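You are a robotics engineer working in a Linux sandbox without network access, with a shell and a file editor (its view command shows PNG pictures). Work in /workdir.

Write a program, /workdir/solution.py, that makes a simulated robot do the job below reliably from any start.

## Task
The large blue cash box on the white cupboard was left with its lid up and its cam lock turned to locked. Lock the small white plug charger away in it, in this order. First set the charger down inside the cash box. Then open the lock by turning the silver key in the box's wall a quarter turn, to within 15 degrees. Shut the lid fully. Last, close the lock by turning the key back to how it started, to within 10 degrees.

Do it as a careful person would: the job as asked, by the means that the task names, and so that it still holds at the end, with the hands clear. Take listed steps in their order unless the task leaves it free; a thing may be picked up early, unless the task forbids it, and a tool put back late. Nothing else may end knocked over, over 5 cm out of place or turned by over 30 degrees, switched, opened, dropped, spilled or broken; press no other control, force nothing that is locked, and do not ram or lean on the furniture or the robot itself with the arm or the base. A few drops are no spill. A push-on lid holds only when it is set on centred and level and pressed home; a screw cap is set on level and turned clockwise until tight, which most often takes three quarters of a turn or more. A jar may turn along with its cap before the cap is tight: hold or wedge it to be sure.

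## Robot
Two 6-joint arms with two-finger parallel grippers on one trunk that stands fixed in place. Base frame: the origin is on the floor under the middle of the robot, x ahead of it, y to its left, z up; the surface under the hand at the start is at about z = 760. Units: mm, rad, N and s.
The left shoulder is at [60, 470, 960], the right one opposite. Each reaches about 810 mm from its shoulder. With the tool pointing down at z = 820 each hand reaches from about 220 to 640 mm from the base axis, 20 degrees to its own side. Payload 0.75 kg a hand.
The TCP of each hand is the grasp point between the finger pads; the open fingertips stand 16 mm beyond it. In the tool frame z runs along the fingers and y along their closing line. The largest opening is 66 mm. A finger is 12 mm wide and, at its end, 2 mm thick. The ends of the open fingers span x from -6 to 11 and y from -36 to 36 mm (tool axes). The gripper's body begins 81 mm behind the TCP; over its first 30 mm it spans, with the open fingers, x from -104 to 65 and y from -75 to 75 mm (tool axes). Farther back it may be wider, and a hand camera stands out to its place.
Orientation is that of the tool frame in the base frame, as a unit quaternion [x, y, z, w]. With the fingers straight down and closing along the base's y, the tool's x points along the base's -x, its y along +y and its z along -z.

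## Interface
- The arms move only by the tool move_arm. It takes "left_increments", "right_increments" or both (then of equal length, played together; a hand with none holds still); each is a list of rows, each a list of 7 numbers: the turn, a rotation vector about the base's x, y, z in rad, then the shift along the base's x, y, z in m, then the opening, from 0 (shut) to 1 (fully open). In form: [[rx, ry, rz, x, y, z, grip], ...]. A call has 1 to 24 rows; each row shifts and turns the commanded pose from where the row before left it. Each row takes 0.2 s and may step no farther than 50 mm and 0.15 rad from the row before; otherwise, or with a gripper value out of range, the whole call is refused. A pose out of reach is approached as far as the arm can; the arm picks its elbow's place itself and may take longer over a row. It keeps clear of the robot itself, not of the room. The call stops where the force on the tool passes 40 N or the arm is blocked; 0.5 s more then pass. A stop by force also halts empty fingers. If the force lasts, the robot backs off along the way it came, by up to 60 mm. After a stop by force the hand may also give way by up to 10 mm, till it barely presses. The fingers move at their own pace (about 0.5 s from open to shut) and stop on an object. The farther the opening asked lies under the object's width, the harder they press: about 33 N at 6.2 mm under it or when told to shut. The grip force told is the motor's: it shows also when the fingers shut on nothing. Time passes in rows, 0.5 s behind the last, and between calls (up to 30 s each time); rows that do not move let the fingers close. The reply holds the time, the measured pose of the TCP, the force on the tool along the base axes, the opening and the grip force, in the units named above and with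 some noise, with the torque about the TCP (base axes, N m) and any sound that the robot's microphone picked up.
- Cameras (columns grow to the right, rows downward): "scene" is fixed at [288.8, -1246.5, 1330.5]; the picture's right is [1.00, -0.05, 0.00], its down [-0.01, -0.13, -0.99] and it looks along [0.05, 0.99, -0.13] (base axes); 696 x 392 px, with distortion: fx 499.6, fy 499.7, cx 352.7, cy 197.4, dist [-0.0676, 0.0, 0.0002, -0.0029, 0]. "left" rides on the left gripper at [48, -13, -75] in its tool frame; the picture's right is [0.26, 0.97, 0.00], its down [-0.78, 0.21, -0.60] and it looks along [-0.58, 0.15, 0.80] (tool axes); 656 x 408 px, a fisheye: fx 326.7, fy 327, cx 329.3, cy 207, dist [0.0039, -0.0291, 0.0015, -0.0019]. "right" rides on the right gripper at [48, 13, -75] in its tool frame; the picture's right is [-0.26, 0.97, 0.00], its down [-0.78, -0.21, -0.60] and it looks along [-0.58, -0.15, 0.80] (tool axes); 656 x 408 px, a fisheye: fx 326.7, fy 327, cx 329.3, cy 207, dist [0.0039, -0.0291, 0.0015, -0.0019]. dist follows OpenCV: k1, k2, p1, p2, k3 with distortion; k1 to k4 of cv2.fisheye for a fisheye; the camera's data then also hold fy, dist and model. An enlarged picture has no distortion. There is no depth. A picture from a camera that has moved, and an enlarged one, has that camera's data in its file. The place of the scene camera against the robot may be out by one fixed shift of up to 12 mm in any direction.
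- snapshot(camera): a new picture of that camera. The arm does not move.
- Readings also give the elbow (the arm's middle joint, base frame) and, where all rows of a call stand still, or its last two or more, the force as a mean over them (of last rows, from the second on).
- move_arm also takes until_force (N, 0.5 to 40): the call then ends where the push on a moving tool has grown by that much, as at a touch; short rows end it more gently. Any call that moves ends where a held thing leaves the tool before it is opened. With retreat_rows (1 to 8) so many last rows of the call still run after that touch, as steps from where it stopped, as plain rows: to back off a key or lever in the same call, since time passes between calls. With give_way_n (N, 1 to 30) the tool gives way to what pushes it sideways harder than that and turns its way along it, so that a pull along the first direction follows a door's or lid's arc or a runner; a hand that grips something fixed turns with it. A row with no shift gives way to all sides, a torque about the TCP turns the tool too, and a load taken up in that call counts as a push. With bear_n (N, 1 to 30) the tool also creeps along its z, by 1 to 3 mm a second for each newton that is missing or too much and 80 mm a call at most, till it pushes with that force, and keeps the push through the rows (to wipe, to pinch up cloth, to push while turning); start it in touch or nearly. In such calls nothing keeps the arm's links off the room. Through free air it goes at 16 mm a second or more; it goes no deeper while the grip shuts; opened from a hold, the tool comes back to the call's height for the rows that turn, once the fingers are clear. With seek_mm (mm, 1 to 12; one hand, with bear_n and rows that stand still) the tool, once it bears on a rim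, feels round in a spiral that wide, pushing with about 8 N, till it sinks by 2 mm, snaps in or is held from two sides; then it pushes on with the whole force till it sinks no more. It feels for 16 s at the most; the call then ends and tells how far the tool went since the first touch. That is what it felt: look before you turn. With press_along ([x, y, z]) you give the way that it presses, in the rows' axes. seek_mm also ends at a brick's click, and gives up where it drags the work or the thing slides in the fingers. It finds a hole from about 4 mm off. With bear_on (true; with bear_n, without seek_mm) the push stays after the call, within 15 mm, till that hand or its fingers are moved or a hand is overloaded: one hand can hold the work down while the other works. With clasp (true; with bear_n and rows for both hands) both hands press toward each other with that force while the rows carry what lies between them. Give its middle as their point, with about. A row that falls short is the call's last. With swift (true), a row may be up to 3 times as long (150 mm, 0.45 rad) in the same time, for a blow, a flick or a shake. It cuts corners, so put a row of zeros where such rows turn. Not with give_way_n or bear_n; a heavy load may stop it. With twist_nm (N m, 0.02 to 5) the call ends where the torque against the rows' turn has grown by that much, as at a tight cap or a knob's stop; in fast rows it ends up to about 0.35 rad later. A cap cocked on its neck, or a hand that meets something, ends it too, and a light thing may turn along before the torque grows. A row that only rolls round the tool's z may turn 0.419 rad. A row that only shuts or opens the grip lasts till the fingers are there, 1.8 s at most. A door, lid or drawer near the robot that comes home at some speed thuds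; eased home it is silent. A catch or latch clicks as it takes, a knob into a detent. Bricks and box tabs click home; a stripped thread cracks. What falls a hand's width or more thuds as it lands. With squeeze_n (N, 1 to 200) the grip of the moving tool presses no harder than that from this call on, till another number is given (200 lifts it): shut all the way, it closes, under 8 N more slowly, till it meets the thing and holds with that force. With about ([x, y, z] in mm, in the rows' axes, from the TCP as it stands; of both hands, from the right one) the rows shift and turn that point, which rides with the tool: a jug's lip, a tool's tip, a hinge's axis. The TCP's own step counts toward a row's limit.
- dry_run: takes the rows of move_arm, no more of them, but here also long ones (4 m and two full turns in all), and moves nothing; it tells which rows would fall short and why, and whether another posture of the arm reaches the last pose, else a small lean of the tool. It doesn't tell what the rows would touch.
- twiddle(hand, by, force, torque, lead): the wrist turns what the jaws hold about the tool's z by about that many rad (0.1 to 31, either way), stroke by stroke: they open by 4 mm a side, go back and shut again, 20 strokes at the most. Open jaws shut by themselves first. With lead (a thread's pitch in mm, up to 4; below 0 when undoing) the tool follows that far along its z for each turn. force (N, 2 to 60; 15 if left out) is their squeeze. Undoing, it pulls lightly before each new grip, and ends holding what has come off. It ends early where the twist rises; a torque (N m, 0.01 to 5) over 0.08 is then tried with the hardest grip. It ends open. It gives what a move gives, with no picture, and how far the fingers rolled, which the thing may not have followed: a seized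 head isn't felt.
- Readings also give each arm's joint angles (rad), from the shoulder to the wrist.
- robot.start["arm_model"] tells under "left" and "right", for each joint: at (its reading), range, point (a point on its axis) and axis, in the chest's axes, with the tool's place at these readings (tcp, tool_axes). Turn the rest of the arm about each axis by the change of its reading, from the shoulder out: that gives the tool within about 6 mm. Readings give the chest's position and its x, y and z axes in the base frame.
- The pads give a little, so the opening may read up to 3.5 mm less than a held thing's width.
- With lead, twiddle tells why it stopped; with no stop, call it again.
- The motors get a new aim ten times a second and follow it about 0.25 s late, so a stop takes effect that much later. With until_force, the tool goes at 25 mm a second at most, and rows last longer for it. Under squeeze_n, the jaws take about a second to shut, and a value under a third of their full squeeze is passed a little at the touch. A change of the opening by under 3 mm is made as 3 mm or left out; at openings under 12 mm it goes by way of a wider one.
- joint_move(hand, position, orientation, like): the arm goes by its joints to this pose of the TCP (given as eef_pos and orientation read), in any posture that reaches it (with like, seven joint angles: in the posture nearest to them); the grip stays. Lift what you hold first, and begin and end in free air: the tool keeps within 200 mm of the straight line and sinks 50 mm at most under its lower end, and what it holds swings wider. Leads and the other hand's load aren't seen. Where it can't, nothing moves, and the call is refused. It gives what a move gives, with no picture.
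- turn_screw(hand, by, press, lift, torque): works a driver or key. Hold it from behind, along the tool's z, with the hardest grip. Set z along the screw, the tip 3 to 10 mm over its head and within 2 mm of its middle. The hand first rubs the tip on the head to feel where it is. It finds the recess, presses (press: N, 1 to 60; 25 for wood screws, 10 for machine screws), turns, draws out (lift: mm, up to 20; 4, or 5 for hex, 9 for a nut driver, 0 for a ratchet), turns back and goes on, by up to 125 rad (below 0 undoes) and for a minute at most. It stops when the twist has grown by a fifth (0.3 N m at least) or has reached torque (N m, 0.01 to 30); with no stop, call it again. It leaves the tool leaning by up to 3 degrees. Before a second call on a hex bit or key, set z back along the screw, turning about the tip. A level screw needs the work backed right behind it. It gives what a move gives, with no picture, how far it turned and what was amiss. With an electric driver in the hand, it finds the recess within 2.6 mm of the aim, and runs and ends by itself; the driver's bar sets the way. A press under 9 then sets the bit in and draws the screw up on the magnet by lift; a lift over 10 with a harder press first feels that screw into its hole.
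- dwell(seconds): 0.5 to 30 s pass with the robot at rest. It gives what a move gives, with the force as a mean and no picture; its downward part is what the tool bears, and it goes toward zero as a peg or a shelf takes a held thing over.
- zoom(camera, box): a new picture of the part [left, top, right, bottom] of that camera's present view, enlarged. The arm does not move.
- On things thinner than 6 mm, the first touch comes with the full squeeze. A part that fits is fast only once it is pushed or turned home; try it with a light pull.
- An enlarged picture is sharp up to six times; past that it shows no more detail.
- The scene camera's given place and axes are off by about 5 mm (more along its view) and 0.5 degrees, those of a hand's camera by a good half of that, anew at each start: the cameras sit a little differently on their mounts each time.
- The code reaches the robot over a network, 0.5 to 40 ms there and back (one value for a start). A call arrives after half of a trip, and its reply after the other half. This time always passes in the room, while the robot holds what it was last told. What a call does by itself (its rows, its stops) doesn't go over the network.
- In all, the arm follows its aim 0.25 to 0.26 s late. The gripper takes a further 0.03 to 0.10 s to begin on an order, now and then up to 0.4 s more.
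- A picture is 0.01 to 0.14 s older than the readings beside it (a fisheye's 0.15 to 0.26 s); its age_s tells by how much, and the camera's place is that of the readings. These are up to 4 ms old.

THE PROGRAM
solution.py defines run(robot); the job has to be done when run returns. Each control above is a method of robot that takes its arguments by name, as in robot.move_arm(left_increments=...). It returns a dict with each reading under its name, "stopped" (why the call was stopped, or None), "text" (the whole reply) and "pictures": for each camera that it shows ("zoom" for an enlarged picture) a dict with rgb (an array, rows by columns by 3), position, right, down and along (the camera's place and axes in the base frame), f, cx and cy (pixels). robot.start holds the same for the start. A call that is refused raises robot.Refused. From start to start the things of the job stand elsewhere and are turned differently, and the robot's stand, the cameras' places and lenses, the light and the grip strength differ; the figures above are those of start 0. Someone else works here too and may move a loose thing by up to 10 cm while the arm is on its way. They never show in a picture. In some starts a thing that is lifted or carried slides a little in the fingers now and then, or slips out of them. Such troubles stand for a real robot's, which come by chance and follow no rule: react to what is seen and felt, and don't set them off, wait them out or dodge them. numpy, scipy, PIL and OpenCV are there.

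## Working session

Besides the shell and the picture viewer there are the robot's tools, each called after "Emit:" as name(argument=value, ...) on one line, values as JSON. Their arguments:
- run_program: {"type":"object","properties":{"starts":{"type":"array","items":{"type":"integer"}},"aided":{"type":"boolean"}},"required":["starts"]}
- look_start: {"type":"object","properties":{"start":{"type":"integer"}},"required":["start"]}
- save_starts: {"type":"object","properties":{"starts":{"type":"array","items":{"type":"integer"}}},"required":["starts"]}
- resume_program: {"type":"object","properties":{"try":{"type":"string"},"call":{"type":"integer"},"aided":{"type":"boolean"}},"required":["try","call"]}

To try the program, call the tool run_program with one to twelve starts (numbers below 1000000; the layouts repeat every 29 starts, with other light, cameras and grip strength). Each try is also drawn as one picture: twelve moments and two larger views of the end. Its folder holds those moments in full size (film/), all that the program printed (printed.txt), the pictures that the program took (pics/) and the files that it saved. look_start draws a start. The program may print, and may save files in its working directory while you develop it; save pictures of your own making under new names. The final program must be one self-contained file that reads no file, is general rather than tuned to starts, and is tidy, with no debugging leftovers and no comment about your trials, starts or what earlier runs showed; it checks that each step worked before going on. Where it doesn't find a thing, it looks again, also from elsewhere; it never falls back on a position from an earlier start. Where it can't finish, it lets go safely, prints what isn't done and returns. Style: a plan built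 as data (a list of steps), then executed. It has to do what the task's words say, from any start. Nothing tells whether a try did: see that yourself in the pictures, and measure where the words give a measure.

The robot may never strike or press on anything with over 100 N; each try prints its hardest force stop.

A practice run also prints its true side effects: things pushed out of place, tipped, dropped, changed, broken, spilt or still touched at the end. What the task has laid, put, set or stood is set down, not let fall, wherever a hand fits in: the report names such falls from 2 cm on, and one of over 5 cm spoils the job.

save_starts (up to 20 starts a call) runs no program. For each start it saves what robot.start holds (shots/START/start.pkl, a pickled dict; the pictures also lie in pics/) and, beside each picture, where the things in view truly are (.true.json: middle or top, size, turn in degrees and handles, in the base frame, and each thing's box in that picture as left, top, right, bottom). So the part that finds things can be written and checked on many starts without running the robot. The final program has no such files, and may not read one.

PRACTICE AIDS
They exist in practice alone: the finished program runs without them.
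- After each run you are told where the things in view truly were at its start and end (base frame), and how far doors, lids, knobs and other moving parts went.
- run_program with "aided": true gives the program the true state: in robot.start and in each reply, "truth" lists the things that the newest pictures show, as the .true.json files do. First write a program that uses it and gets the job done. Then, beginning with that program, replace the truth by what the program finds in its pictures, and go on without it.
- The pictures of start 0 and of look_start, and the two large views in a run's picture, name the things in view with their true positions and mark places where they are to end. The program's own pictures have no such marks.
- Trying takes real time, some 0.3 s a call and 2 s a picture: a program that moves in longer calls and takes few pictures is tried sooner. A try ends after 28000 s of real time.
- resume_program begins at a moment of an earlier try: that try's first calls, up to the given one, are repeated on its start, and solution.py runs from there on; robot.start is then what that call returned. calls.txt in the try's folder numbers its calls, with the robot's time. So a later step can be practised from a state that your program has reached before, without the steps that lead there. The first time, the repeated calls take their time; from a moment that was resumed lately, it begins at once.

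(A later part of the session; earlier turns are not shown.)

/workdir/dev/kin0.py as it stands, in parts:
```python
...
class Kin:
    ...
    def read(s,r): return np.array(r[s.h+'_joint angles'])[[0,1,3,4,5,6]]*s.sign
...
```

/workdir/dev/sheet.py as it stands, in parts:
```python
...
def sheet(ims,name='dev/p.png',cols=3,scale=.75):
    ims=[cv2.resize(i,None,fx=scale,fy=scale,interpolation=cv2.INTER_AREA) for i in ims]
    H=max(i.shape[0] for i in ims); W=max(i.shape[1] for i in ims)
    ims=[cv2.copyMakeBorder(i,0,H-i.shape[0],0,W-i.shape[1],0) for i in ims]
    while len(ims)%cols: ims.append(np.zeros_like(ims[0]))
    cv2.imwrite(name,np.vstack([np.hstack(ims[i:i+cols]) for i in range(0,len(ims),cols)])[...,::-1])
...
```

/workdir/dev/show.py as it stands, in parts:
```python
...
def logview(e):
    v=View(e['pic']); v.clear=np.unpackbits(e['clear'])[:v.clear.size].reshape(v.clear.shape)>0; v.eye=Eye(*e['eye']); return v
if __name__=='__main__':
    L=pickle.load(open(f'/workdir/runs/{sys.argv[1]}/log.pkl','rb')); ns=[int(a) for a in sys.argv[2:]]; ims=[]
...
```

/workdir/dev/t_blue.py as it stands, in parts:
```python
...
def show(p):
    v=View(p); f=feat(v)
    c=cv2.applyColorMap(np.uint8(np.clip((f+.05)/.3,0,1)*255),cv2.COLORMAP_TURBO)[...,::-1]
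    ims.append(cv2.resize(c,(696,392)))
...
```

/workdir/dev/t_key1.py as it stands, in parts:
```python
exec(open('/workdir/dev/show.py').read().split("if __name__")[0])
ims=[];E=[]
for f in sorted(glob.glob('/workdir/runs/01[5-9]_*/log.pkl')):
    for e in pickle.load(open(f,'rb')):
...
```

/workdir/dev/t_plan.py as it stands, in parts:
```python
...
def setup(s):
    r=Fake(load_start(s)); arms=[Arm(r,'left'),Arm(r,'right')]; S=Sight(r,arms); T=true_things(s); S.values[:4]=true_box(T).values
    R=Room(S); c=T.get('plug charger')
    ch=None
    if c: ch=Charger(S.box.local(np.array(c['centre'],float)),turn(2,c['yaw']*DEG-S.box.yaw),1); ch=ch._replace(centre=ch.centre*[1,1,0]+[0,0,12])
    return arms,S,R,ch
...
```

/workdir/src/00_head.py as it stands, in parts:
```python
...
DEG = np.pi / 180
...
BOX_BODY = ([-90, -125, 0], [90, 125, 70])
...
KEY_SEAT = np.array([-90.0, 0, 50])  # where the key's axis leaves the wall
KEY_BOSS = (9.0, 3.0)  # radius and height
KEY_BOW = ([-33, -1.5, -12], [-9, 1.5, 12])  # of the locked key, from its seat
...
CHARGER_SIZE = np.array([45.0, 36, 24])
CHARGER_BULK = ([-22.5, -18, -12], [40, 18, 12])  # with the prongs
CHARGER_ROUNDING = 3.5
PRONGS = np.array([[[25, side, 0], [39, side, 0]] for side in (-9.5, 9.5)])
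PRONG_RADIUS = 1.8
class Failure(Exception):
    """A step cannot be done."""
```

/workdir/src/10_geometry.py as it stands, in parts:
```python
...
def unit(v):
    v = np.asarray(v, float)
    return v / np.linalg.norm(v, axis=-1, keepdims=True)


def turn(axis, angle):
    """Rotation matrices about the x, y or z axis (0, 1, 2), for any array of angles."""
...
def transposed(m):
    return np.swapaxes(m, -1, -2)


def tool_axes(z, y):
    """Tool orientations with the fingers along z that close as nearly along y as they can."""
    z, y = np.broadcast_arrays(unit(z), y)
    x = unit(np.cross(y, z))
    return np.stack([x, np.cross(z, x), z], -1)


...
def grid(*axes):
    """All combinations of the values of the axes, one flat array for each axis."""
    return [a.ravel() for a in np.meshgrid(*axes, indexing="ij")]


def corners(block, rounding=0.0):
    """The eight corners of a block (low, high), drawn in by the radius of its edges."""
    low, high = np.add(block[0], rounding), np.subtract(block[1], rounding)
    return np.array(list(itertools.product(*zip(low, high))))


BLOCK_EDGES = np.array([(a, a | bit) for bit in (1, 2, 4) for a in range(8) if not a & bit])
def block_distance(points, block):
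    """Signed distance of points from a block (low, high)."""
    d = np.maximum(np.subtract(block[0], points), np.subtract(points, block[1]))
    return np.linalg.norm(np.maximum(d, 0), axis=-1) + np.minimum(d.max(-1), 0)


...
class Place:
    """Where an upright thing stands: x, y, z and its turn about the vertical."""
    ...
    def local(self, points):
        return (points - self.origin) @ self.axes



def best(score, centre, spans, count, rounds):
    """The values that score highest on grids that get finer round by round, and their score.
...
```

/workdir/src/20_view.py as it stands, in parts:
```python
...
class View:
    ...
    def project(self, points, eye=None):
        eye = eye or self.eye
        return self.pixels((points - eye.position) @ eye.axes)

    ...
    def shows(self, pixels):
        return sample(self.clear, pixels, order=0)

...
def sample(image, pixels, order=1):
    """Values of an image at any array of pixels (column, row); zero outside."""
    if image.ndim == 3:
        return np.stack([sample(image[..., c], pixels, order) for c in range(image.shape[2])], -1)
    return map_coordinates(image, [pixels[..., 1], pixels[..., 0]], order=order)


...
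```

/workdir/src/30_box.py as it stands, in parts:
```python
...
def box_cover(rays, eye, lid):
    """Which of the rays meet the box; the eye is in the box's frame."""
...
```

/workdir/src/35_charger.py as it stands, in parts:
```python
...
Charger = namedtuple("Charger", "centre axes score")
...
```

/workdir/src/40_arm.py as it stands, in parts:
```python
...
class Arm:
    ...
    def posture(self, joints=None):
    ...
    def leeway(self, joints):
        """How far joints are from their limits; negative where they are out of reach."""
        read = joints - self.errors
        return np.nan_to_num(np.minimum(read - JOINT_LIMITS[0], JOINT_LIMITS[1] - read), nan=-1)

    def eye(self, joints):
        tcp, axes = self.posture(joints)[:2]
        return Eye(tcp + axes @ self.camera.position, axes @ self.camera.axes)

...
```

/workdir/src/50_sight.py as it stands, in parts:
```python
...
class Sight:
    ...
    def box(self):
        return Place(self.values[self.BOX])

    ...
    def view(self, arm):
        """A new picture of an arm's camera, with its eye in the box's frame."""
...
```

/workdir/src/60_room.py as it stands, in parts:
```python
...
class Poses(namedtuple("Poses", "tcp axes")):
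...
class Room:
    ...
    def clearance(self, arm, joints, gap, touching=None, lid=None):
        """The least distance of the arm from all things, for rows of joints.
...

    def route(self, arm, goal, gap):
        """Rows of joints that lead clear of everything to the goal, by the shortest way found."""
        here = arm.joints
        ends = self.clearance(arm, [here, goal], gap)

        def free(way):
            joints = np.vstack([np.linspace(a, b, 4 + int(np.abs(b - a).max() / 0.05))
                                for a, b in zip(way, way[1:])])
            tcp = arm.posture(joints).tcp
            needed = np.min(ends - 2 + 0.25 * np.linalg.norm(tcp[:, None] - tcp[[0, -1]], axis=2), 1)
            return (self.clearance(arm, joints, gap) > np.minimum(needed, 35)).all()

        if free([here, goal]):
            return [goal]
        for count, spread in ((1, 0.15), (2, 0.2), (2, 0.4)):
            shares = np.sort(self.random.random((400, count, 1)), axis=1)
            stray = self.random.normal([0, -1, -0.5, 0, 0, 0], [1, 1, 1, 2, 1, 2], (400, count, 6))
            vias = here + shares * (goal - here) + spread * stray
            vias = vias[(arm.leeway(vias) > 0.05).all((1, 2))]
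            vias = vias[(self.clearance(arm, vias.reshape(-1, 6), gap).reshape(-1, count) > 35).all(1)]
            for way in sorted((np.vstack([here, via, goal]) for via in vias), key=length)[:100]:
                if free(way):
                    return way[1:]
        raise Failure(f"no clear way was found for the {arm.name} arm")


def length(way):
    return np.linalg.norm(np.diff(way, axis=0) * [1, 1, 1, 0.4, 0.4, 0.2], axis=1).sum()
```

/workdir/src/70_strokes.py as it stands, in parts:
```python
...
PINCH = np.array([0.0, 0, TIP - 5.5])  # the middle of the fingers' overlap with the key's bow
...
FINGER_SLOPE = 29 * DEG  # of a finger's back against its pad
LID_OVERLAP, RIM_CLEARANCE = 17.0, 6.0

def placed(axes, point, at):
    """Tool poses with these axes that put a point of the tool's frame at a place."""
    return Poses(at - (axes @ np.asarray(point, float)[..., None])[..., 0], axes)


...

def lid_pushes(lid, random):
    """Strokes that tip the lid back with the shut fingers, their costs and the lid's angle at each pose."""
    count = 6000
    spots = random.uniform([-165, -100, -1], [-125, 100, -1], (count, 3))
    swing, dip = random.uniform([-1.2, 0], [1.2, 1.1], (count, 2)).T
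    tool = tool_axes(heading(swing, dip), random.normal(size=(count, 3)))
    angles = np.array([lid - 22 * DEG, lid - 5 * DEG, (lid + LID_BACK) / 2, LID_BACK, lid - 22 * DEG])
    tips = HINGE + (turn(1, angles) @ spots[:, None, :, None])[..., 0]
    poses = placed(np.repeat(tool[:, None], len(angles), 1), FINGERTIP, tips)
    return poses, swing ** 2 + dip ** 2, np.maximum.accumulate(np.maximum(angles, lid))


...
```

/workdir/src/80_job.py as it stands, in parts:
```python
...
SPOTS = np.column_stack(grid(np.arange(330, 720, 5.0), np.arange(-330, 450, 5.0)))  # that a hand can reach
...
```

```bash
cd /workdir && cat > src/33_key.py <<'EOF'

# ---------------------------------------------------------------- the key in a picture

Key = namedtuple("Key", "angle shift score")


def key_probes():
    """Pairs of points on the key's silver and just beside it, round the bow's outer edge and round the boss."""
    (x, _, _), (_, thickness, width) = KEY_BOW
    radius, height = KEY_BOSS
    sides = [[[x, 0, z], [x, side * (thickness + 0.7), z]]
             for z in np.linspace(1.5 - width, width - 1.5, 12) for side in (-1, 1)]
    ends = [[[x, 0, end * (width - 1.5)], [x, 0, end * (width + 2)]] for end in (-1, 1)]
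    boss = [[[-height, 0, radius - 1.5], [-height / 2, 0, radius + 2]] @ turn(0, angle)
            for angle in np.arange(18, 360, 36) * DEG]
    return np.array(sides + ends + boss)


def match_key(view):
    """The key's angle, and its shift along the wall from where the view's eye puts it."""
    silver, probes = np.log(view.rgb + 10) @ [0.5, 0.5, -0.8], key_probes()

    def contrast(values, _):
        points = probes @ transposed(turn(0, values[:, None, 0])) + KEY_SEAT + (values * [0, 1, 1])[:, None, None]
        levels = sample(silver, view.project(points))
        return np.tanh(2 * (levels[..., 0] - levels[..., 1])).mean(1)

    values, score = best(contrast, [45 * DEG, 0, 0], [60 * DEG, 8, 8], 19, 3)
    return Key(values[0], values * [0, 1, 1], score)
EOF
python3 - <<'EOF'
p='src/60_room.py'; s=open(p).read()
i=s.index('    def route('); j=s.index('def length(')
s=s[:i]+'''    def route(self, arm, goal, gap):
        """Rows of joints that lead clear of everything to the goal, by the shortest way found."""
        here = arm.joints
        ends = self.clearance(arm, [here, goal], gap)

        def free(way, margin):
            joints = np.vstack([np.linspace(a, b, 4 + int(np.abs(b - a).max() / 0.05)) for a, b in zip(way, way[1:])])
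            tcp = arm.posture(joints).tcp
            near_ends = np.min(ends - 3 + 0.2 * np.linalg.norm(tcp[:, None] - tcp[[0, -1]], axis=2), 1)
            return (self.clearance(arm, joints, gap) > np.minimum(near_ends, margin)).all()

        for margin, (count, spread) in itertools.product((32, 20), ((0, 0), (1, 0.15), (2, 0.2), (2, 0.4))):
            tries = 400 if count else 1
            shares = np.sort(self.random.random((tries, count, 1)), axis=1)
            stray = self.random.normal([0, -1, -0.5, 0, 0, 0], [1, 1, 1, 2, 1, 2], (tries, count, 6))
            ways = [np.vstack([here, vias, goal]) for vias in here + shares * (goal - here) + spread * stray
                    if (arm.leeway(vias) > 0.05).all() and (self.clearance(arm, vias, gap) > margin).all()]
            for way in sorted(ways, key=length)[:100]:
                if free(way, margin):
                    return way[1:]
        raise Failure(f"no clear way was found for the {arm.name} arm")


'''+s[j:]
open(p,'w').write(s)
p='src/70_strokes.py'; s=open(p).read()
s=s.replace('''def lid_pushes(''','''def box_pulls():
    """Strokes that come down over the wall beside the lock, draw the box by it and leave it, and their costs."""
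    lean, y, flip = grid(np.arange(-64, 65, 4) * DEG, [-50, 50], [1, -1])
    tool = tool_axes(-Z, flip[:, None] * X) @ turn(1, lean)
    tcp = placed(tool, PINCH, [-88.5, 0, 58] + y[:, None] * Y).tcp
    steps = np.array([60 * Z, 0 * Z, -PULL * X, 60 * Z - PULL * X])
    return Poses(tcp[:, None] + steps, np.repeat(tool[:, None], len(steps), 1)), lean ** 2


def lid_pushes(''').replace("LID_OVERLAP, RIM","PULL = 25.0  # how far the box may be drawn to bring its key into reach\nLID_OVERLAP, RIM",1)
open(p,'w').write(s)
EOF
python3 dev/t_key1.py
cat > dev/t_ch2.py <<'EOF'
exec(open('/workdir/dev/show.py').read().split("if __name__")[0])
def truth_ch(e):
    c=e['T'].get('plug charger'); tb=Place(e['tb']); ax=turn(2,c['yaw']*DEG-tb.yaw)
    return Charger(tb.local(np.array(c['centre'],float))*[1,1,0]+[0,0,12]-8.5*ax[:,0],ax,1)
def draw_ch(v,c,im,col):
    b=corners((-CHARGER_SIZE/2,CHARGER_SIZE/2))@c.axes.T+c.centre
    for a,bb in [*b[BLOCK_EDGES],*(PRONGS@c.axes.T+c.centre)]:
        cv2.line(im,*[tuple(np.int32(np.clip(p,-2000,2000)*16).tolist()) for p in v.project(np.array([a,bb]))],col,1,cv2.LINE_AA,4)
    return im
def views(pat='01[5-9]_*',tags=('box','survey')):
    for f in sorted(glob.glob(f'/workdir/runs/{pat}/log.pkl')):
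        for e in pickle.load(open(f,'rb')):
            if e['tag'] in tags and e['tb'] is not None and 'plug charger' in e['T']: yield f[14:-8],e
if __name__=='__main__':
    ims=[]
    for name,e in views(tags=('survey',)):
        v=logview(e); c=truth_ch(e); p=v.project(c.centre)
        if not v.shows(p[None])[0]: continue
        im=np.uint8(e['pic']['rgb']); 
        im=cv2.resize(cv2.getRectSubPix(im,(110,110),tuple(map(float,p))),None,fx=1.45,fy=1.45,interpolation=cv2.INTER_CUBIC); cv2.putText(im,f"{name[9:]} {e['n']}",(5,15),0,.45,(255,0,0),1); ims.append(im)
    print(len(ims)); sheet(ims,cols=8,scale=1)
EOF
python3 dev/t_ch2.py
```

```text
131 err [-2.59 -1.37 -0.44  0.06  0.73  1.78 13.41] score [0.05 0.33 0.56]
[-2.59 -1.13 -0.16  0.19  0.97  1.82  2.61] [-0.15  0.58] [0.9  1.77]
[-2.29 -1.46 -0.7  -0.25  0.42  1.16 13.41] [-0.52  1.11] [1.7  0.42]
40
```

View /workdir/dev/p.png

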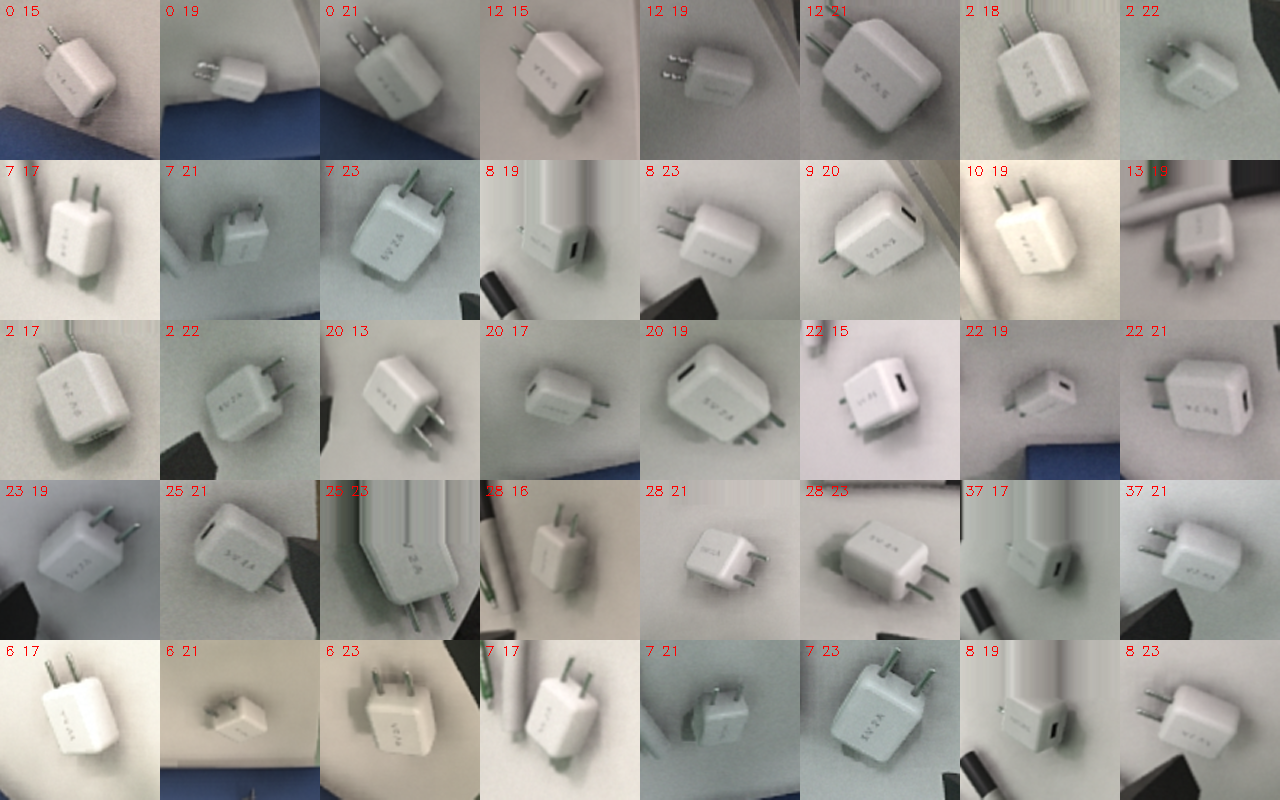

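```bash
cd /workdir && cat > dev/t_ch3.py <<'EOF'
exec(open('/workdir/dev/t_ch2.py').read().split("if __name__")[0])
def field_of(view,blur,eps=0.01,band=0):
    g=np.log(cv2.GaussianBlur(view.rgb.mean(2),(0,0),0.6)+20)
    if band: g=g-cv2.GaussianBlur(g,(0,0),band)
    down,right=np.gradient(g); s=right+1j*down
    f=view.clear*s/np.sqrt(np.abs(s)**2+eps**2)
    f2=f*f
    B=lambda f: cv2.GaussianBlur(f.real,(0,0),blur)+1j*cv2.GaussianBlur(f.imag,(0,0),blur)
    return np.complex64(B(f)),np.complex64(B(f2))
def evidence(view,F,centres,axes,mix=0.5,wp=1.,size=CHARGER_SIZE,rr=CHARGER_ROUNDING,prongs=PRONGS,pr=PRONG_RADIUS):
    core=corners((-size/2,size/2),rr)
    px=view.project(centres[:,None]+np.vstack([core,*prongs])@transposed(axes))@[1,1j]
    a,b=px[:,BLOCK_EDGES[:,0]],px[:,BLOCK_EDGES[:,1]]
    side=((px[:,None,:8]-a[...,None])*(b-a).conj()[...,None]).imag
    out=(side.min(-1)>-3)*1-(side.max(-1)<3)
    scale=view.focal[0]/np.linalg.norm(centres-view.eye.position,axis=1,keepdims=True)
    n=len(centres); shift=np.hstack([out*rr,np.tile([pr,-pr],(n,2))]); pol=np.hstack([out,np.tile([-1,1],(n,2))])
    a,b=np.hstack([a,px[:,[8,8,10,10]]]),np.hstack([b,px[:,[9,9,11,11]]])
    left=1j*(b-a)/(np.abs(b-a)+1e-9)
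    sp=(a-scale*shift*left)[...,None]+np.linspace(.1,.9,5)*(b-a)[...,None]
    r,c=(np.clip(np.rint(q).astype(int),0,m-1) for q,m in zip((sp.imag,sp.real),F[0].shape))
    e=mix*(F[0][r,c].mean(-1)*left.conj()).real*pol+(1-mix)*(F[1][r,c].mean(-1)*left.conj()**2).real
    w=np.abs(pol)*np.abs(b-a)*np.r_[np.ones(12),np.full(4,wp)]
    return (e*w).sum(1)/w.sum(1)
def poses(v): return np.column_stack([v[:,:2],np.full(len(v),12)]),turn(2,v[:,2])
def detect(view,spots,fk={},ek={},keep=25):
    px=view.project(np.column_stack([spots,np.full(len(spots),12)])); col=sample(cv2.blur(view.rgb,(7,7)),px)
    spots=spots[view.shows(px)&(col.min(1)>50)&(col.min(1)>.72*col.max(1))]
    C,Fi=field_of(view,2.2,**fk),field_of(view,.6,**fk)
    i,yaw=grid(np.arange(len(spots)),np.arange(0,360,15)*DEG); G=np.column_stack([spots[i],yaw])
    S=np.concatenate([evidence(view,C,*poses(p),**ek) for p in np.array_split(G,1+len(G)//5000)]); out=[]
    for g in G[np.argsort(-S)[:keep]]: out.append(best(lambda v,_: evidence(view,Fi,*poses(v),**ek),g,[5,5,.2],7,2))
    return out,Fi
def dataset():
    D=[];seen=set()
    for name,e in views():
        if (name[4:],e['n']//3) in seen or not e['matched']: continue
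        seen.add((name[4:],e['n']//3)); v=logview(e); c=truth_ch(e); box=Place(e['values'][:4])
        sp=box.local(np.column_stack([SPOTS,np.full(len(SPOTS),box.origin[2])])); sp=sp[(block_distance(sp,BOX_BODY)>10)&(np.linalg.norm(sp-v.eye.position,axis=1)<480)][:,:2]
        pts=corners(CHARGER_BULK)@c.axes.T+c.centre; vis=v.shows(v.project(pts)).all() and not box_cover(unit((pts-v.eye.position)@v.eye.axes),v.eye,e['values'][4]).any()
        D.append((name,e['n'],v,c,sp,vis))
    return D
def ev(D,fk={},ek={},verbose=False):
    T=[];Fa=[];found=0;t=time.time()
    for name,n,v,c,sp,vis in D:
        out,Fi=detect(v,sp,fk,ek); yaw=np.arctan2(c.axes[1,0],c.axes[0,0])
        false=max([s for x,s in out if np.linalg.norm(x[:2]-c.centre[:2])>25],default=0); Fa.append(false)
        if vis:
            x,s=max(out,key=lambda o:o[1]); d=np.linalg.norm(x[:2]-c.centre[:2]); dy=((x[2]-yaw+np.pi)%(2*np.pi)-np.pi)/DEG
            xt,st=best(lambda q,_: evidence(v,Fi,*poses(q),**ek),[*c.centre[:2],yaw],[10,10,.2],11,2)
            T.append([st,np.linalg.norm(xt[:2]-c.centre[:2]),d<12 and abs(dy)<15,abs(xt[2]-yaw)/DEG])
            if verbose and (not T[-1][2] or st<.45): print('  ',name,n,f"d {d:.0f} dy {dy:.0f} s {s:.2f} true {st:.2f} dist {np.linalg.norm(c.centre-v.eye.position):.0f}")
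    T=np.array(T); print(fk,ek,'true',np.percentile(T[:,0],[0,10,50]),'false',np.percentile(Fa,[50,90,100]),'err',np.percentile(T[:,1],[50,90]),np.percentile(T[:,3],[50,90]),'found',T[:,2].sum(),len(T),round(time.time()-t))
if __name__=='__main__':
    D=dataset(); print(len(D))
    for fk,ek in eval(sys.argv[1]): ev(D,fk,ek,len(sys.argv)>2)
EOF
(python3 dev/t_ch3.py "[({},dict(mix=0)),({},dict(mix=.5))]" > /tmp/a & python3 dev/t_ch3.py "[({},dict(mix=1)),(dict(band=4),dict(mix=.5))]" > /tmp/b; wait; cat /tmp/a /tmp/b)
```

```text
Traceback (most recent call last):
Traceback (most recent call last):
  File "/workdir/dev/t_ch3.py", line 1, in <module>
    exec(open('/workdir/dev/t_ch2.py').read().split("if __name__")[0])
    ~~~~^^^^^^^^^^^^^^^^^^^^^^^^^^^^^^^^^^^^^^^^^^^^^^^^^^^^^^^^^^^^^^
  File "<string>", line 1
    exec(open('/workdir/dev/show.py').read().split("
                                                   ^
SyntaxError: unterminated string literal (detected at line 1)
  File "/workdir/dev/t_ch3.py", line 1, in <module>
    exec(open('/workdir/dev/t_ch2.py').read().split("if __name__")[0])
    ~~~~^^^^^^^^^^^^^^^^^^^^^^^^^^^^^^^^^^^^^^^^^^^^^^^^^^^^^^^^^^^^^^
  File "<string>", line 1
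    exec(open('/workdir/dev/show.py').read().split("
                                                   ^
SyntaxError: unterminated string literal (detected at line 1)
```

```bash
cd /workdir && ls && wc -l src/*.py dev/*.py && cat dev/build.sh
```

```text
dev
pics
runs
shots
solution.py
src
start0
    43 src/00_head.py
   101 src/10_geometry.py
   121 src/20_view.py
    74 src/30_box.py
    29 src/33_key.py
    64 src/35_charger.py
   177 src/40_arm.py
    85 src/50_sight.py
   103 src/60_room.py
   121 src/70_strokes.py
   160 src/80_job.py
    25 dev/common.py
    17 dev/gripview.py
    36 dev/hook.py
    55 dev/kin0.py
    29 dev/lib0.py
    18 dev/overview.py
    44 dev/plan0.py
    19 dev/plotj.py
    10 dev/sheet.py
    16 dev/show.py
    10 dev/t_blue.py
    18 dev/t_box1.py
    36 dev/t_bundle.py
     9 dev/t_cal.py
     8 dev/t_ch0.py
    18 dev/t_ch1.py
    21 dev/t_ch2.py
    56 dev/t_ch3.py
    54 dev/t_err.py
    10 dev/t_key0.py
    14 dev/t_key1.py
    25 dev/t_key2.py
    16 dev/t_meas.py
    15 dev/t_plan.py
    27 dev/t_plan2.py
    17 dev/t_plan3.py
    14 dev/t_plan4.py
     9 dev/t_play.py
    16 dev/t_replay.py
     6 dev/t_scene.py
    13 dev/t_tip0.py
     6 dev/t_tip1.py
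    67 dev/t_tip2.py
    20 dev/tips.py
    20 dev/x1.py
    27 dev/x2.py
  1899 total
#!/bin/bash
cd /workdir; cat src/*.py > solution.py
if [ -n "$1" ]; then cat dev/hook.py dev/$1.py >> solution.py; fi
python3 -c "import ast;ast.parse(open('solution.py').read())"; wc -l solution.py
```

```bash
cd /workdir && cat src/00_head.py src/10_geometry.py src/20_view.py src/30_box.py
```

```text
"""Lock the plug charger away in the cash box.

The box is found by fitting its outline to the blue area of a picture, the charger by matching
its edges. The arms truly stand some degrees from where they are read, so each hand picture also
tells where that hand is, and every contact is approached by looking and correcting.
Units are mm, rad and N.
"""
import functools
import itertools
from collections import namedtuple

import cv2
import numpy as np
from scipy.ndimage import map_coordinates
from scipy.optimize import minimize
from scipy.spatial.transform import Rotation

DEG = np.pi / 180
X, Y, Z = np.eye(3)

CUPBOARD_HEIGHT = 900.0  # roughly; the pictures tell it better

# The box's frame: origin under its middle, x from the key to the hinge, z up.
BOX_BODY = ([-90, -125, 0], [90, 125, 70])
BOX_ROUNDING = 1.5
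HINGE = np.array([91.0, 0, 72])
LID_PLATE = ([-186, -126.4, -1], [-1.3, 126.4, 6.6])  # of the shut lid, from the hinge
LID_UP, LID_BACK, LID_STOP = 85 * DEG, 101 * DEG, 105 * DEG  # as left; tipped back; at its stop
KEY_SEAT = np.array([-90.0, 0, 50])  # where the key's axis leaves the wall
KEY_BOSS = (9.0, 3.0)  # radius and height
KEY_BOW = ([-33, -1.5, -12], [-9, 1.5, 12])  # of the locked key, from its seat

# The charger's frame: origin in the middle of its body, x towards the prongs.
CHARGER_SIZE = np.array([45.0, 36, 24])
CHARGER_BULK = ([-22.5, -18, -12], [40, 18, 12])  # with the prongs
CHARGER_ROUNDING = 3.5
PRONGS = np.array([[[25, side, 0], [39, side, 0]] for side in (-9.5, 9.5)])
PRONG_RADIUS = 1.8


class Failure(Exception):
    """A step cannot be done."""


# ---------------------------------------------------------------- geometry

def unit(v):
    v = np.asarray(v, float)
    return v / np.linalg.norm(v, axis=-1, keepdims=True)


def turn(axis, angle):
    """Rotation matrices about the x, y or z axis (0, 1, 2), for any array of angles."""
    angle = np.asarray(angle, float)
    j, k = (axis + 1) % 3, (axis + 2) % 3
    m = np.zeros(angle.shape + (3, 3))
    m[..., axis, axis] = 1
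    m[..., j, j] = m[..., k, k] = np.cos(angle)
    m[..., k, j], m[..., j, k] = np.sin(angle), -np.sin(angle)
    return m


def rotation(vector):
    return Rotation.from_rotvec(vector).as_matrix()


def transposed(m):
    return np.swapaxes(m, -1, -2)


def tool_axes(z, y):
    """Tool orientations with the fingers along z that close as nearly along y as they can."""
    z, y = np.broadcast_arrays(unit(z), y)
    x = unit(np.cross(y, z))
    return np.stack([x, np.cross(z, x), z], -1)


def heading(azimuth, dip):
    """Directions at an azimuth that point below the level by dip."""
    azimuth, dip = np.broadcast_arrays(azimuth, dip)
    return np.stack([np.cos(azimuth) * np.cos(dip), np.sin(azimuth) * np.cos(dip), -np.sin(dip)], -1)


def grid(*axes):
    """All combinations of the values of the axes, one flat array for each axis."""
    return [a.ravel() for a in np.meshgrid(*axes, indexing="ij")]


def corners(block, rounding=0.0):
    """The eight corners of a block (low, high), drawn in by the radius of its edges."""
    low, high = np.add(block[0], rounding), np.subtract(block[1], rounding)
    return np.array(list(itertools.product(*zip(low, high))))


BLOCK_EDGES = np.array([(a, a | bit) for bit in (1, 2, 4) for a in range(8) if not a & bit])


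def block_distance(points, block):
    """Signed distance of points from a block (low, high)."""
    d = np.maximum(np.subtract(block[0], points), np.subtract(points, block[1]))
    return np.linalg.norm(np.maximum(d, 0), axis=-1) + np.minimum(d.max(-1), 0)


def outline_edges(vertices, eye):
    """Those edges of a convex block that bound it as seen from eye, all running the same way round."""
    v = vertices - eye
    side = unit(np.cross(v[BLOCK_EDGES[:, 0]], v[BLOCK_EDGES[:, 1]])) @ v.T
    return np.vstack([BLOCK_EDGES[side.max(1) < 1e-6], BLOCK_EDGES[side.min(1) > -1e-6, ::-1]])


def edge_planes(a, b, rounding):
    """Outward normals of the planes through the eye (the origin) that graze rounded edges a-b."""
    along = unit(b - a)
    foot = a - along * (a * along).sum(-1, keepdims=True)
    return unit(unit(np.cross(a, b)) - rounding * foot / (foot * foot).sum(-1, keepdims=True))


class Place:
    """Where an upright thing stands: x, y, z and its turn about the vertical."""

    def __init__(self, values):
        self.values = np.array(values, float)
        self.origin, self.yaw = self.values[:3], self.values[3]
        self.axes = turn(2, self.yaw)

    def world(self, points):
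        return np.asarray(points, float) @ self.axes.T + self.origin

    def local(self, points):
        return (points - self.origin) @ self.axes



def best(score, centre, spans, count, rounds):
    """The values that score highest on grids that get finer round by round, and their score.

    score takes rows of values and the share of the first grid's spacing that the present one has.
    """
    steps = np.column_stack(grid(*[np.linspace(-1, 1, count)] * len(spans))) * spans
    for fineness in (2.5 / (count - 1)) ** np.arange(rounds):
        values = centre + fineness * steps
        scores = score(values, fineness)
        centre = values[scores.argmax()]
    return centre, scores.max()

# ---------------------------------------------------------------- pictures

Eye = namedtuple("Eye", "position axes")  # a camera's place; axes: right, down, along as columns


class View:
    """A picture and its lens. Directions are in the camera's own axes."""

    def __init__(self, picture):
        self.rgb = cv2.GaussianBlur(np.float32(picture["rgb"]), (0, 0), 0.8)
        self.size = np.array(self.rgb.shape[1::-1])
        self.eye = Eye(np.array(picture["position"], float),
                       unit([picture[name] for name in ("right", "down", "along")]).T)
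        self.focal = np.array([picture["f"], picture.get("fy", picture["f"])], float)
        self.centre = np.array([picture["cx"], picture["cy"]], float)
        self.fisheye = picture.get("model") == "fisheye"
        self.dist = np.array(picture.get("dist", np.zeros(5)), float)
        self.matched = False  # whether the box was found in it
        self.clear = np.zeros(self.rgb.shape[:2], bool)  # where the room is to be seen
        self.clear[4:-4, 4:-4] = True
        if self.fisheye:
            v, u = np.indices(self.clear.shape)
            self.clear &= np.hypot(u - self.centre[0], v - self.centre[1]) < 0.97 * self.focal[0]

    def hide(self, centres, radii):
        """Marks what lies behind spheres as not to be seen."""
        mask = np.uint8(self.clear)
        around = np.linspace(0, 2 * np.pi, 12, endpoint=False)[:, None]
        for centre, radius in zip(centres, radii):
            if centre[2] > 0:
                across = unit(np.cross(centre, Y))
                ring = np.cos(around) * across + np.sin(around) * unit(np.cross(centre, across))
                cv2.fillConvexPoly(mask, np.int32(self.pixels(centre + radius * ring)), 0)
        self.clear = mask > 0

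    def pixels(self, directions):
        x, y, z = np.moveaxis(np.asarray(directions, float), -1, 0)
        if self.fisheye:
            r = np.hypot(x, y) + 1e-9
            angle = np.minimum(np.arctan2(r, z), 1.5)
            scale = angle * np.polyval([*self.dist[::-1], 1], angle ** 2) / r
            return np.stack([x * scale, y * scale], -1) * self.focal + self.centre
        k1, k2, p1, p2, k3 = self.dist
        x, y = x / np.maximum(z, 1e-3), y / np.maximum(z, 1e-3)
        r2 = np.minimum(x * x + y * y, 1.5)
        scale = np.polyval([k3, k2, k1, 1], r2)
        bent = [x * scale + 2 * p1 * x * y + p2 * (r2 + 2 * x * x),
                y * scale + 2 * p2 * x * y + p1 * (r2 + 2 * y * y)]
        return np.stack(bent, -1) * self.focal + self.centre

    def rays(self, pixels):
        matrix = np.array([[self.focal[0], 0, self.centre[0]], [0, self.focal[1], self.centre[1]], Z])
        undo = cv2.fisheye.undistortPoints if self.fisheye else cv2.undistortPoints
        flat = undo(np.array(pixels, float).reshape(-1, 1, 2), matrix, self.dist).reshape(-1, 2)
        return unit(np.column_stack([flat, np.ones(len(flat))]))

    def project(self, points, eye=None):
        eye = eye or self.eye
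        return self.pixels((points - eye.position) @ eye.axes)

    def on_level(self, pixel, height, eye):
        """The point at that height which a pixel shows."""
        ray = eye.axes @ self.rays(pixel)[0]
        return eye.position + ray * (height - eye.position[2]) / ray[2]

    def shows(self, pixels):
        return sample(self.clear, pixels, order=0)

    def probes(self):
        """Rays through a coarse net of the pixels that show the room, and the blue patch of each (or 0)."""
        v, u = 4 * np.array(np.nonzero(self.clear[::4, ::4]))
        return self.rays(np.column_stack([u, v])), cv2.connectedComponents(np.uint8(self.blue))[1][v, u]

    def blue(self):
        """Mask of the box's paint."""
        r, g, b = np.moveaxis(self.rgb, -1, 0)
        blueness = (b - 0.75 * g - 0.25 * r) / (r + g + b + 25)
        return blueness > max(np.median(blueness[blueness < 0.08]), -0.025) + 0.058

    def blue_patches(self):
        """The middle pixels of the larger blue patches, the largest first."""
        _, _, sizes, middles = cv2.connectedComponentsWithStats(np.uint8(self.blue))
        areas = sizes[:, cv2.CC_STAT_AREA]
        return [middles[i] for i in np.argsort(-areas) if i and areas[i] > 300]


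def sample(image, pixels, order=1):
    """Values of an image at any array of pixels (column, row); zero outside."""
    if image.ndim == 3:
        return np.stack([sample(image[..., c], pixels, order) for c in range(image.shape[2])], -1)
    return map_coordinates(image, [pixels[..., 1], pixels[..., 0]], order=order)


def colour_steps(view, pixels, normals, offsets):
    """Size of the change of colour across a line, at offsets (pixels) along each normal."""
    spots = pixels[:, None] + offsets[:, None] * normals[:, None]
    return np.linalg.norm(sample(view.rgb, spots + 0.7 * normals[:, None])
                          - sample(view.rgb, spots - 0.7 * normals[:, None]), axis=-1)


def blue_border(view):
    """Rays to the border of the blue area, and for each the direction that leads out of it."""
    mask = cv2.morphologyEx(np.uint8(view.blue), cv2.MORPH_OPEN, np.ones((3, 3), np.uint8))
    mask = cv2.morphologyEx(mask, cv2.MORPH_CLOSE, cv2.getStructuringElement(cv2.MORPH_ELLIPSE, (13, 13)))
    contours = [c[::2, 0] for c in cv2.findContours(mask, cv2.RETR_LIST, cv2.CHAIN_APPROX_NONE)[0]
                if len(c) > 30]
    pixels = np.vstack(contours + [np.zeros((1, 2))]).astype(float)
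    pixels = pixels[view.shows(pixels)]
    if len(pixels) < 20:
        return np.zeros((0, 3)), np.zeros((0, 3))
    slope = np.dstack(np.gradient(cv2.GaussianBlur(np.float32(mask), (0, 0), 1.5))[::-1])
    normals = unit(-sample(slope, pixels) + 1e-9)
    offsets = np.arange(-1.5, 3.6, 0.25)
    pixels += normals * offsets[colour_steps(view, pixels, normals, offsets).argmax(1), None]
    rays = view.rays(pixels)
    along = view.rays(pixels + normals[:, ::-1] * [-1, 1]) - rays
    return rays, unit(np.cross(along, rays))


# ---------------------------------------------------------------- the box in a picture

BoxFit = namedtuple("BoxFit", "values covariance support agreement")


def box_blocks(lid):
    """Corners of the body and of the lid at that angle, in the box's frame."""
    return corners(BOX_BODY, BOX_ROUNDING), corners(LID_PLATE, BOX_ROUNDING) @ turn(1, lid).T + HINGE


def seen_from(eye, box):
    """The eye in the frame of a box."""
    return Eye(box.local(eye.position), box.axes.T @ eye.axes)


def box_cover(rays, eye, lid):
    """Which of the rays meet the box; the eye is in the box's frame."""
    cover = np.zeros(len(rays), bool)
    for block in box_blocks(lid):
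        a, b = (block - eye.position)[outline_edges(block, eye.position).T]
        cover |= (rays @ (edge_planes(a, b, BOX_ROUNDING) @ eye.axes).T < 0).all(1)
    return cover


def box_agreement(view, eye, lid, stride=1):
    """Overlap, from 0 to 1, of the box as it would look with the blue patches that it touches.

    Glare turns the paint pale, so what is missing in the blue counts less than what is too much.
    """
    rays, patches = (values[::stride] for values in view.probes)
    cover = box_cover(rays, eye, lid)
    blue = np.isin(patches, patches[cover & (patches > 0)])
    return (cover & blue).sum() / max(blue.sum() + 0.25 * (cover & ~blue).sum(), 1)


def fit_box(view, model, prior, covariance, guess):
    """Fits the box's outline to the blue border.

    model(values) gives the eye in the box's frame and the lid's angle; prior and covariance are
    what is known of the values. Support is the number of border points that lie on the outline.
    """
    rays, outward = blue_border(view)
    if not len(rays):
        return BoxFit(prior, covariance, 0, 0.0)
    focal, stiffness = view.focal[0], np.linalg.inv(covariance)
    nudges = np.diag(np.sqrt(np.diag(covariance))) * 1e-4
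    values = np.array(guess, float)

    def edges_at(v, edges):
        eye, lid = model(v)
        return ((np.vstack(box_blocks(lid)) - eye.position) @ eye.axes)[edges.T]

    for width in [*np.geomspace(40, 1.5, 12), 1.5, 1.5]:
        eye, lid = model(values)
        edges = np.vstack([outline_edges(block, eye.position) + 8 * i
                           for i, block in enumerate(box_blocks(lid))])
        a, b = edges_at(values, edges)
        planes = edge_planes(a, b, BOX_ROUNDING)
        beyond = np.maximum(rays @ unit(np.cross(a, planes)).T, rays @ unit(np.cross(planes, b)).T)
        miss = focal * np.hypot(rays @ planes.T, np.maximum(beyond, 0))
        miss[outward @ planes.T < 0.85] = np.inf
        edge = miss.argmin(1)
        weight = np.maximum(1 - (miss.min(1) / (2 * width)) ** 2, 0) ** 2
        weight /= (width / 1.5) ** 2 * (1 + np.bincount(edge, weight, len(edges))[edge] / 15)
        offset = focal * (rays * planes[edge]).sum(1)
        slopes = np.column_stack([
            (focal * (rays * edge_planes(*edges_at(values + n, edges), BOX_ROUNDING)[edge]).sum(1) - offset)
            / n.sum() for n in nudges])
        information = 2 * slopes.T * weight @ slopes + stiffness
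        values -= np.linalg.solve(information, 2 * slopes.T * weight @ offset + stiffness @ (values - prior))
    support = int((miss.min(1) < 2).sum())
    return BoxFit(values, np.linalg.inv(information), support, box_agreement(view, *model(values)))
```

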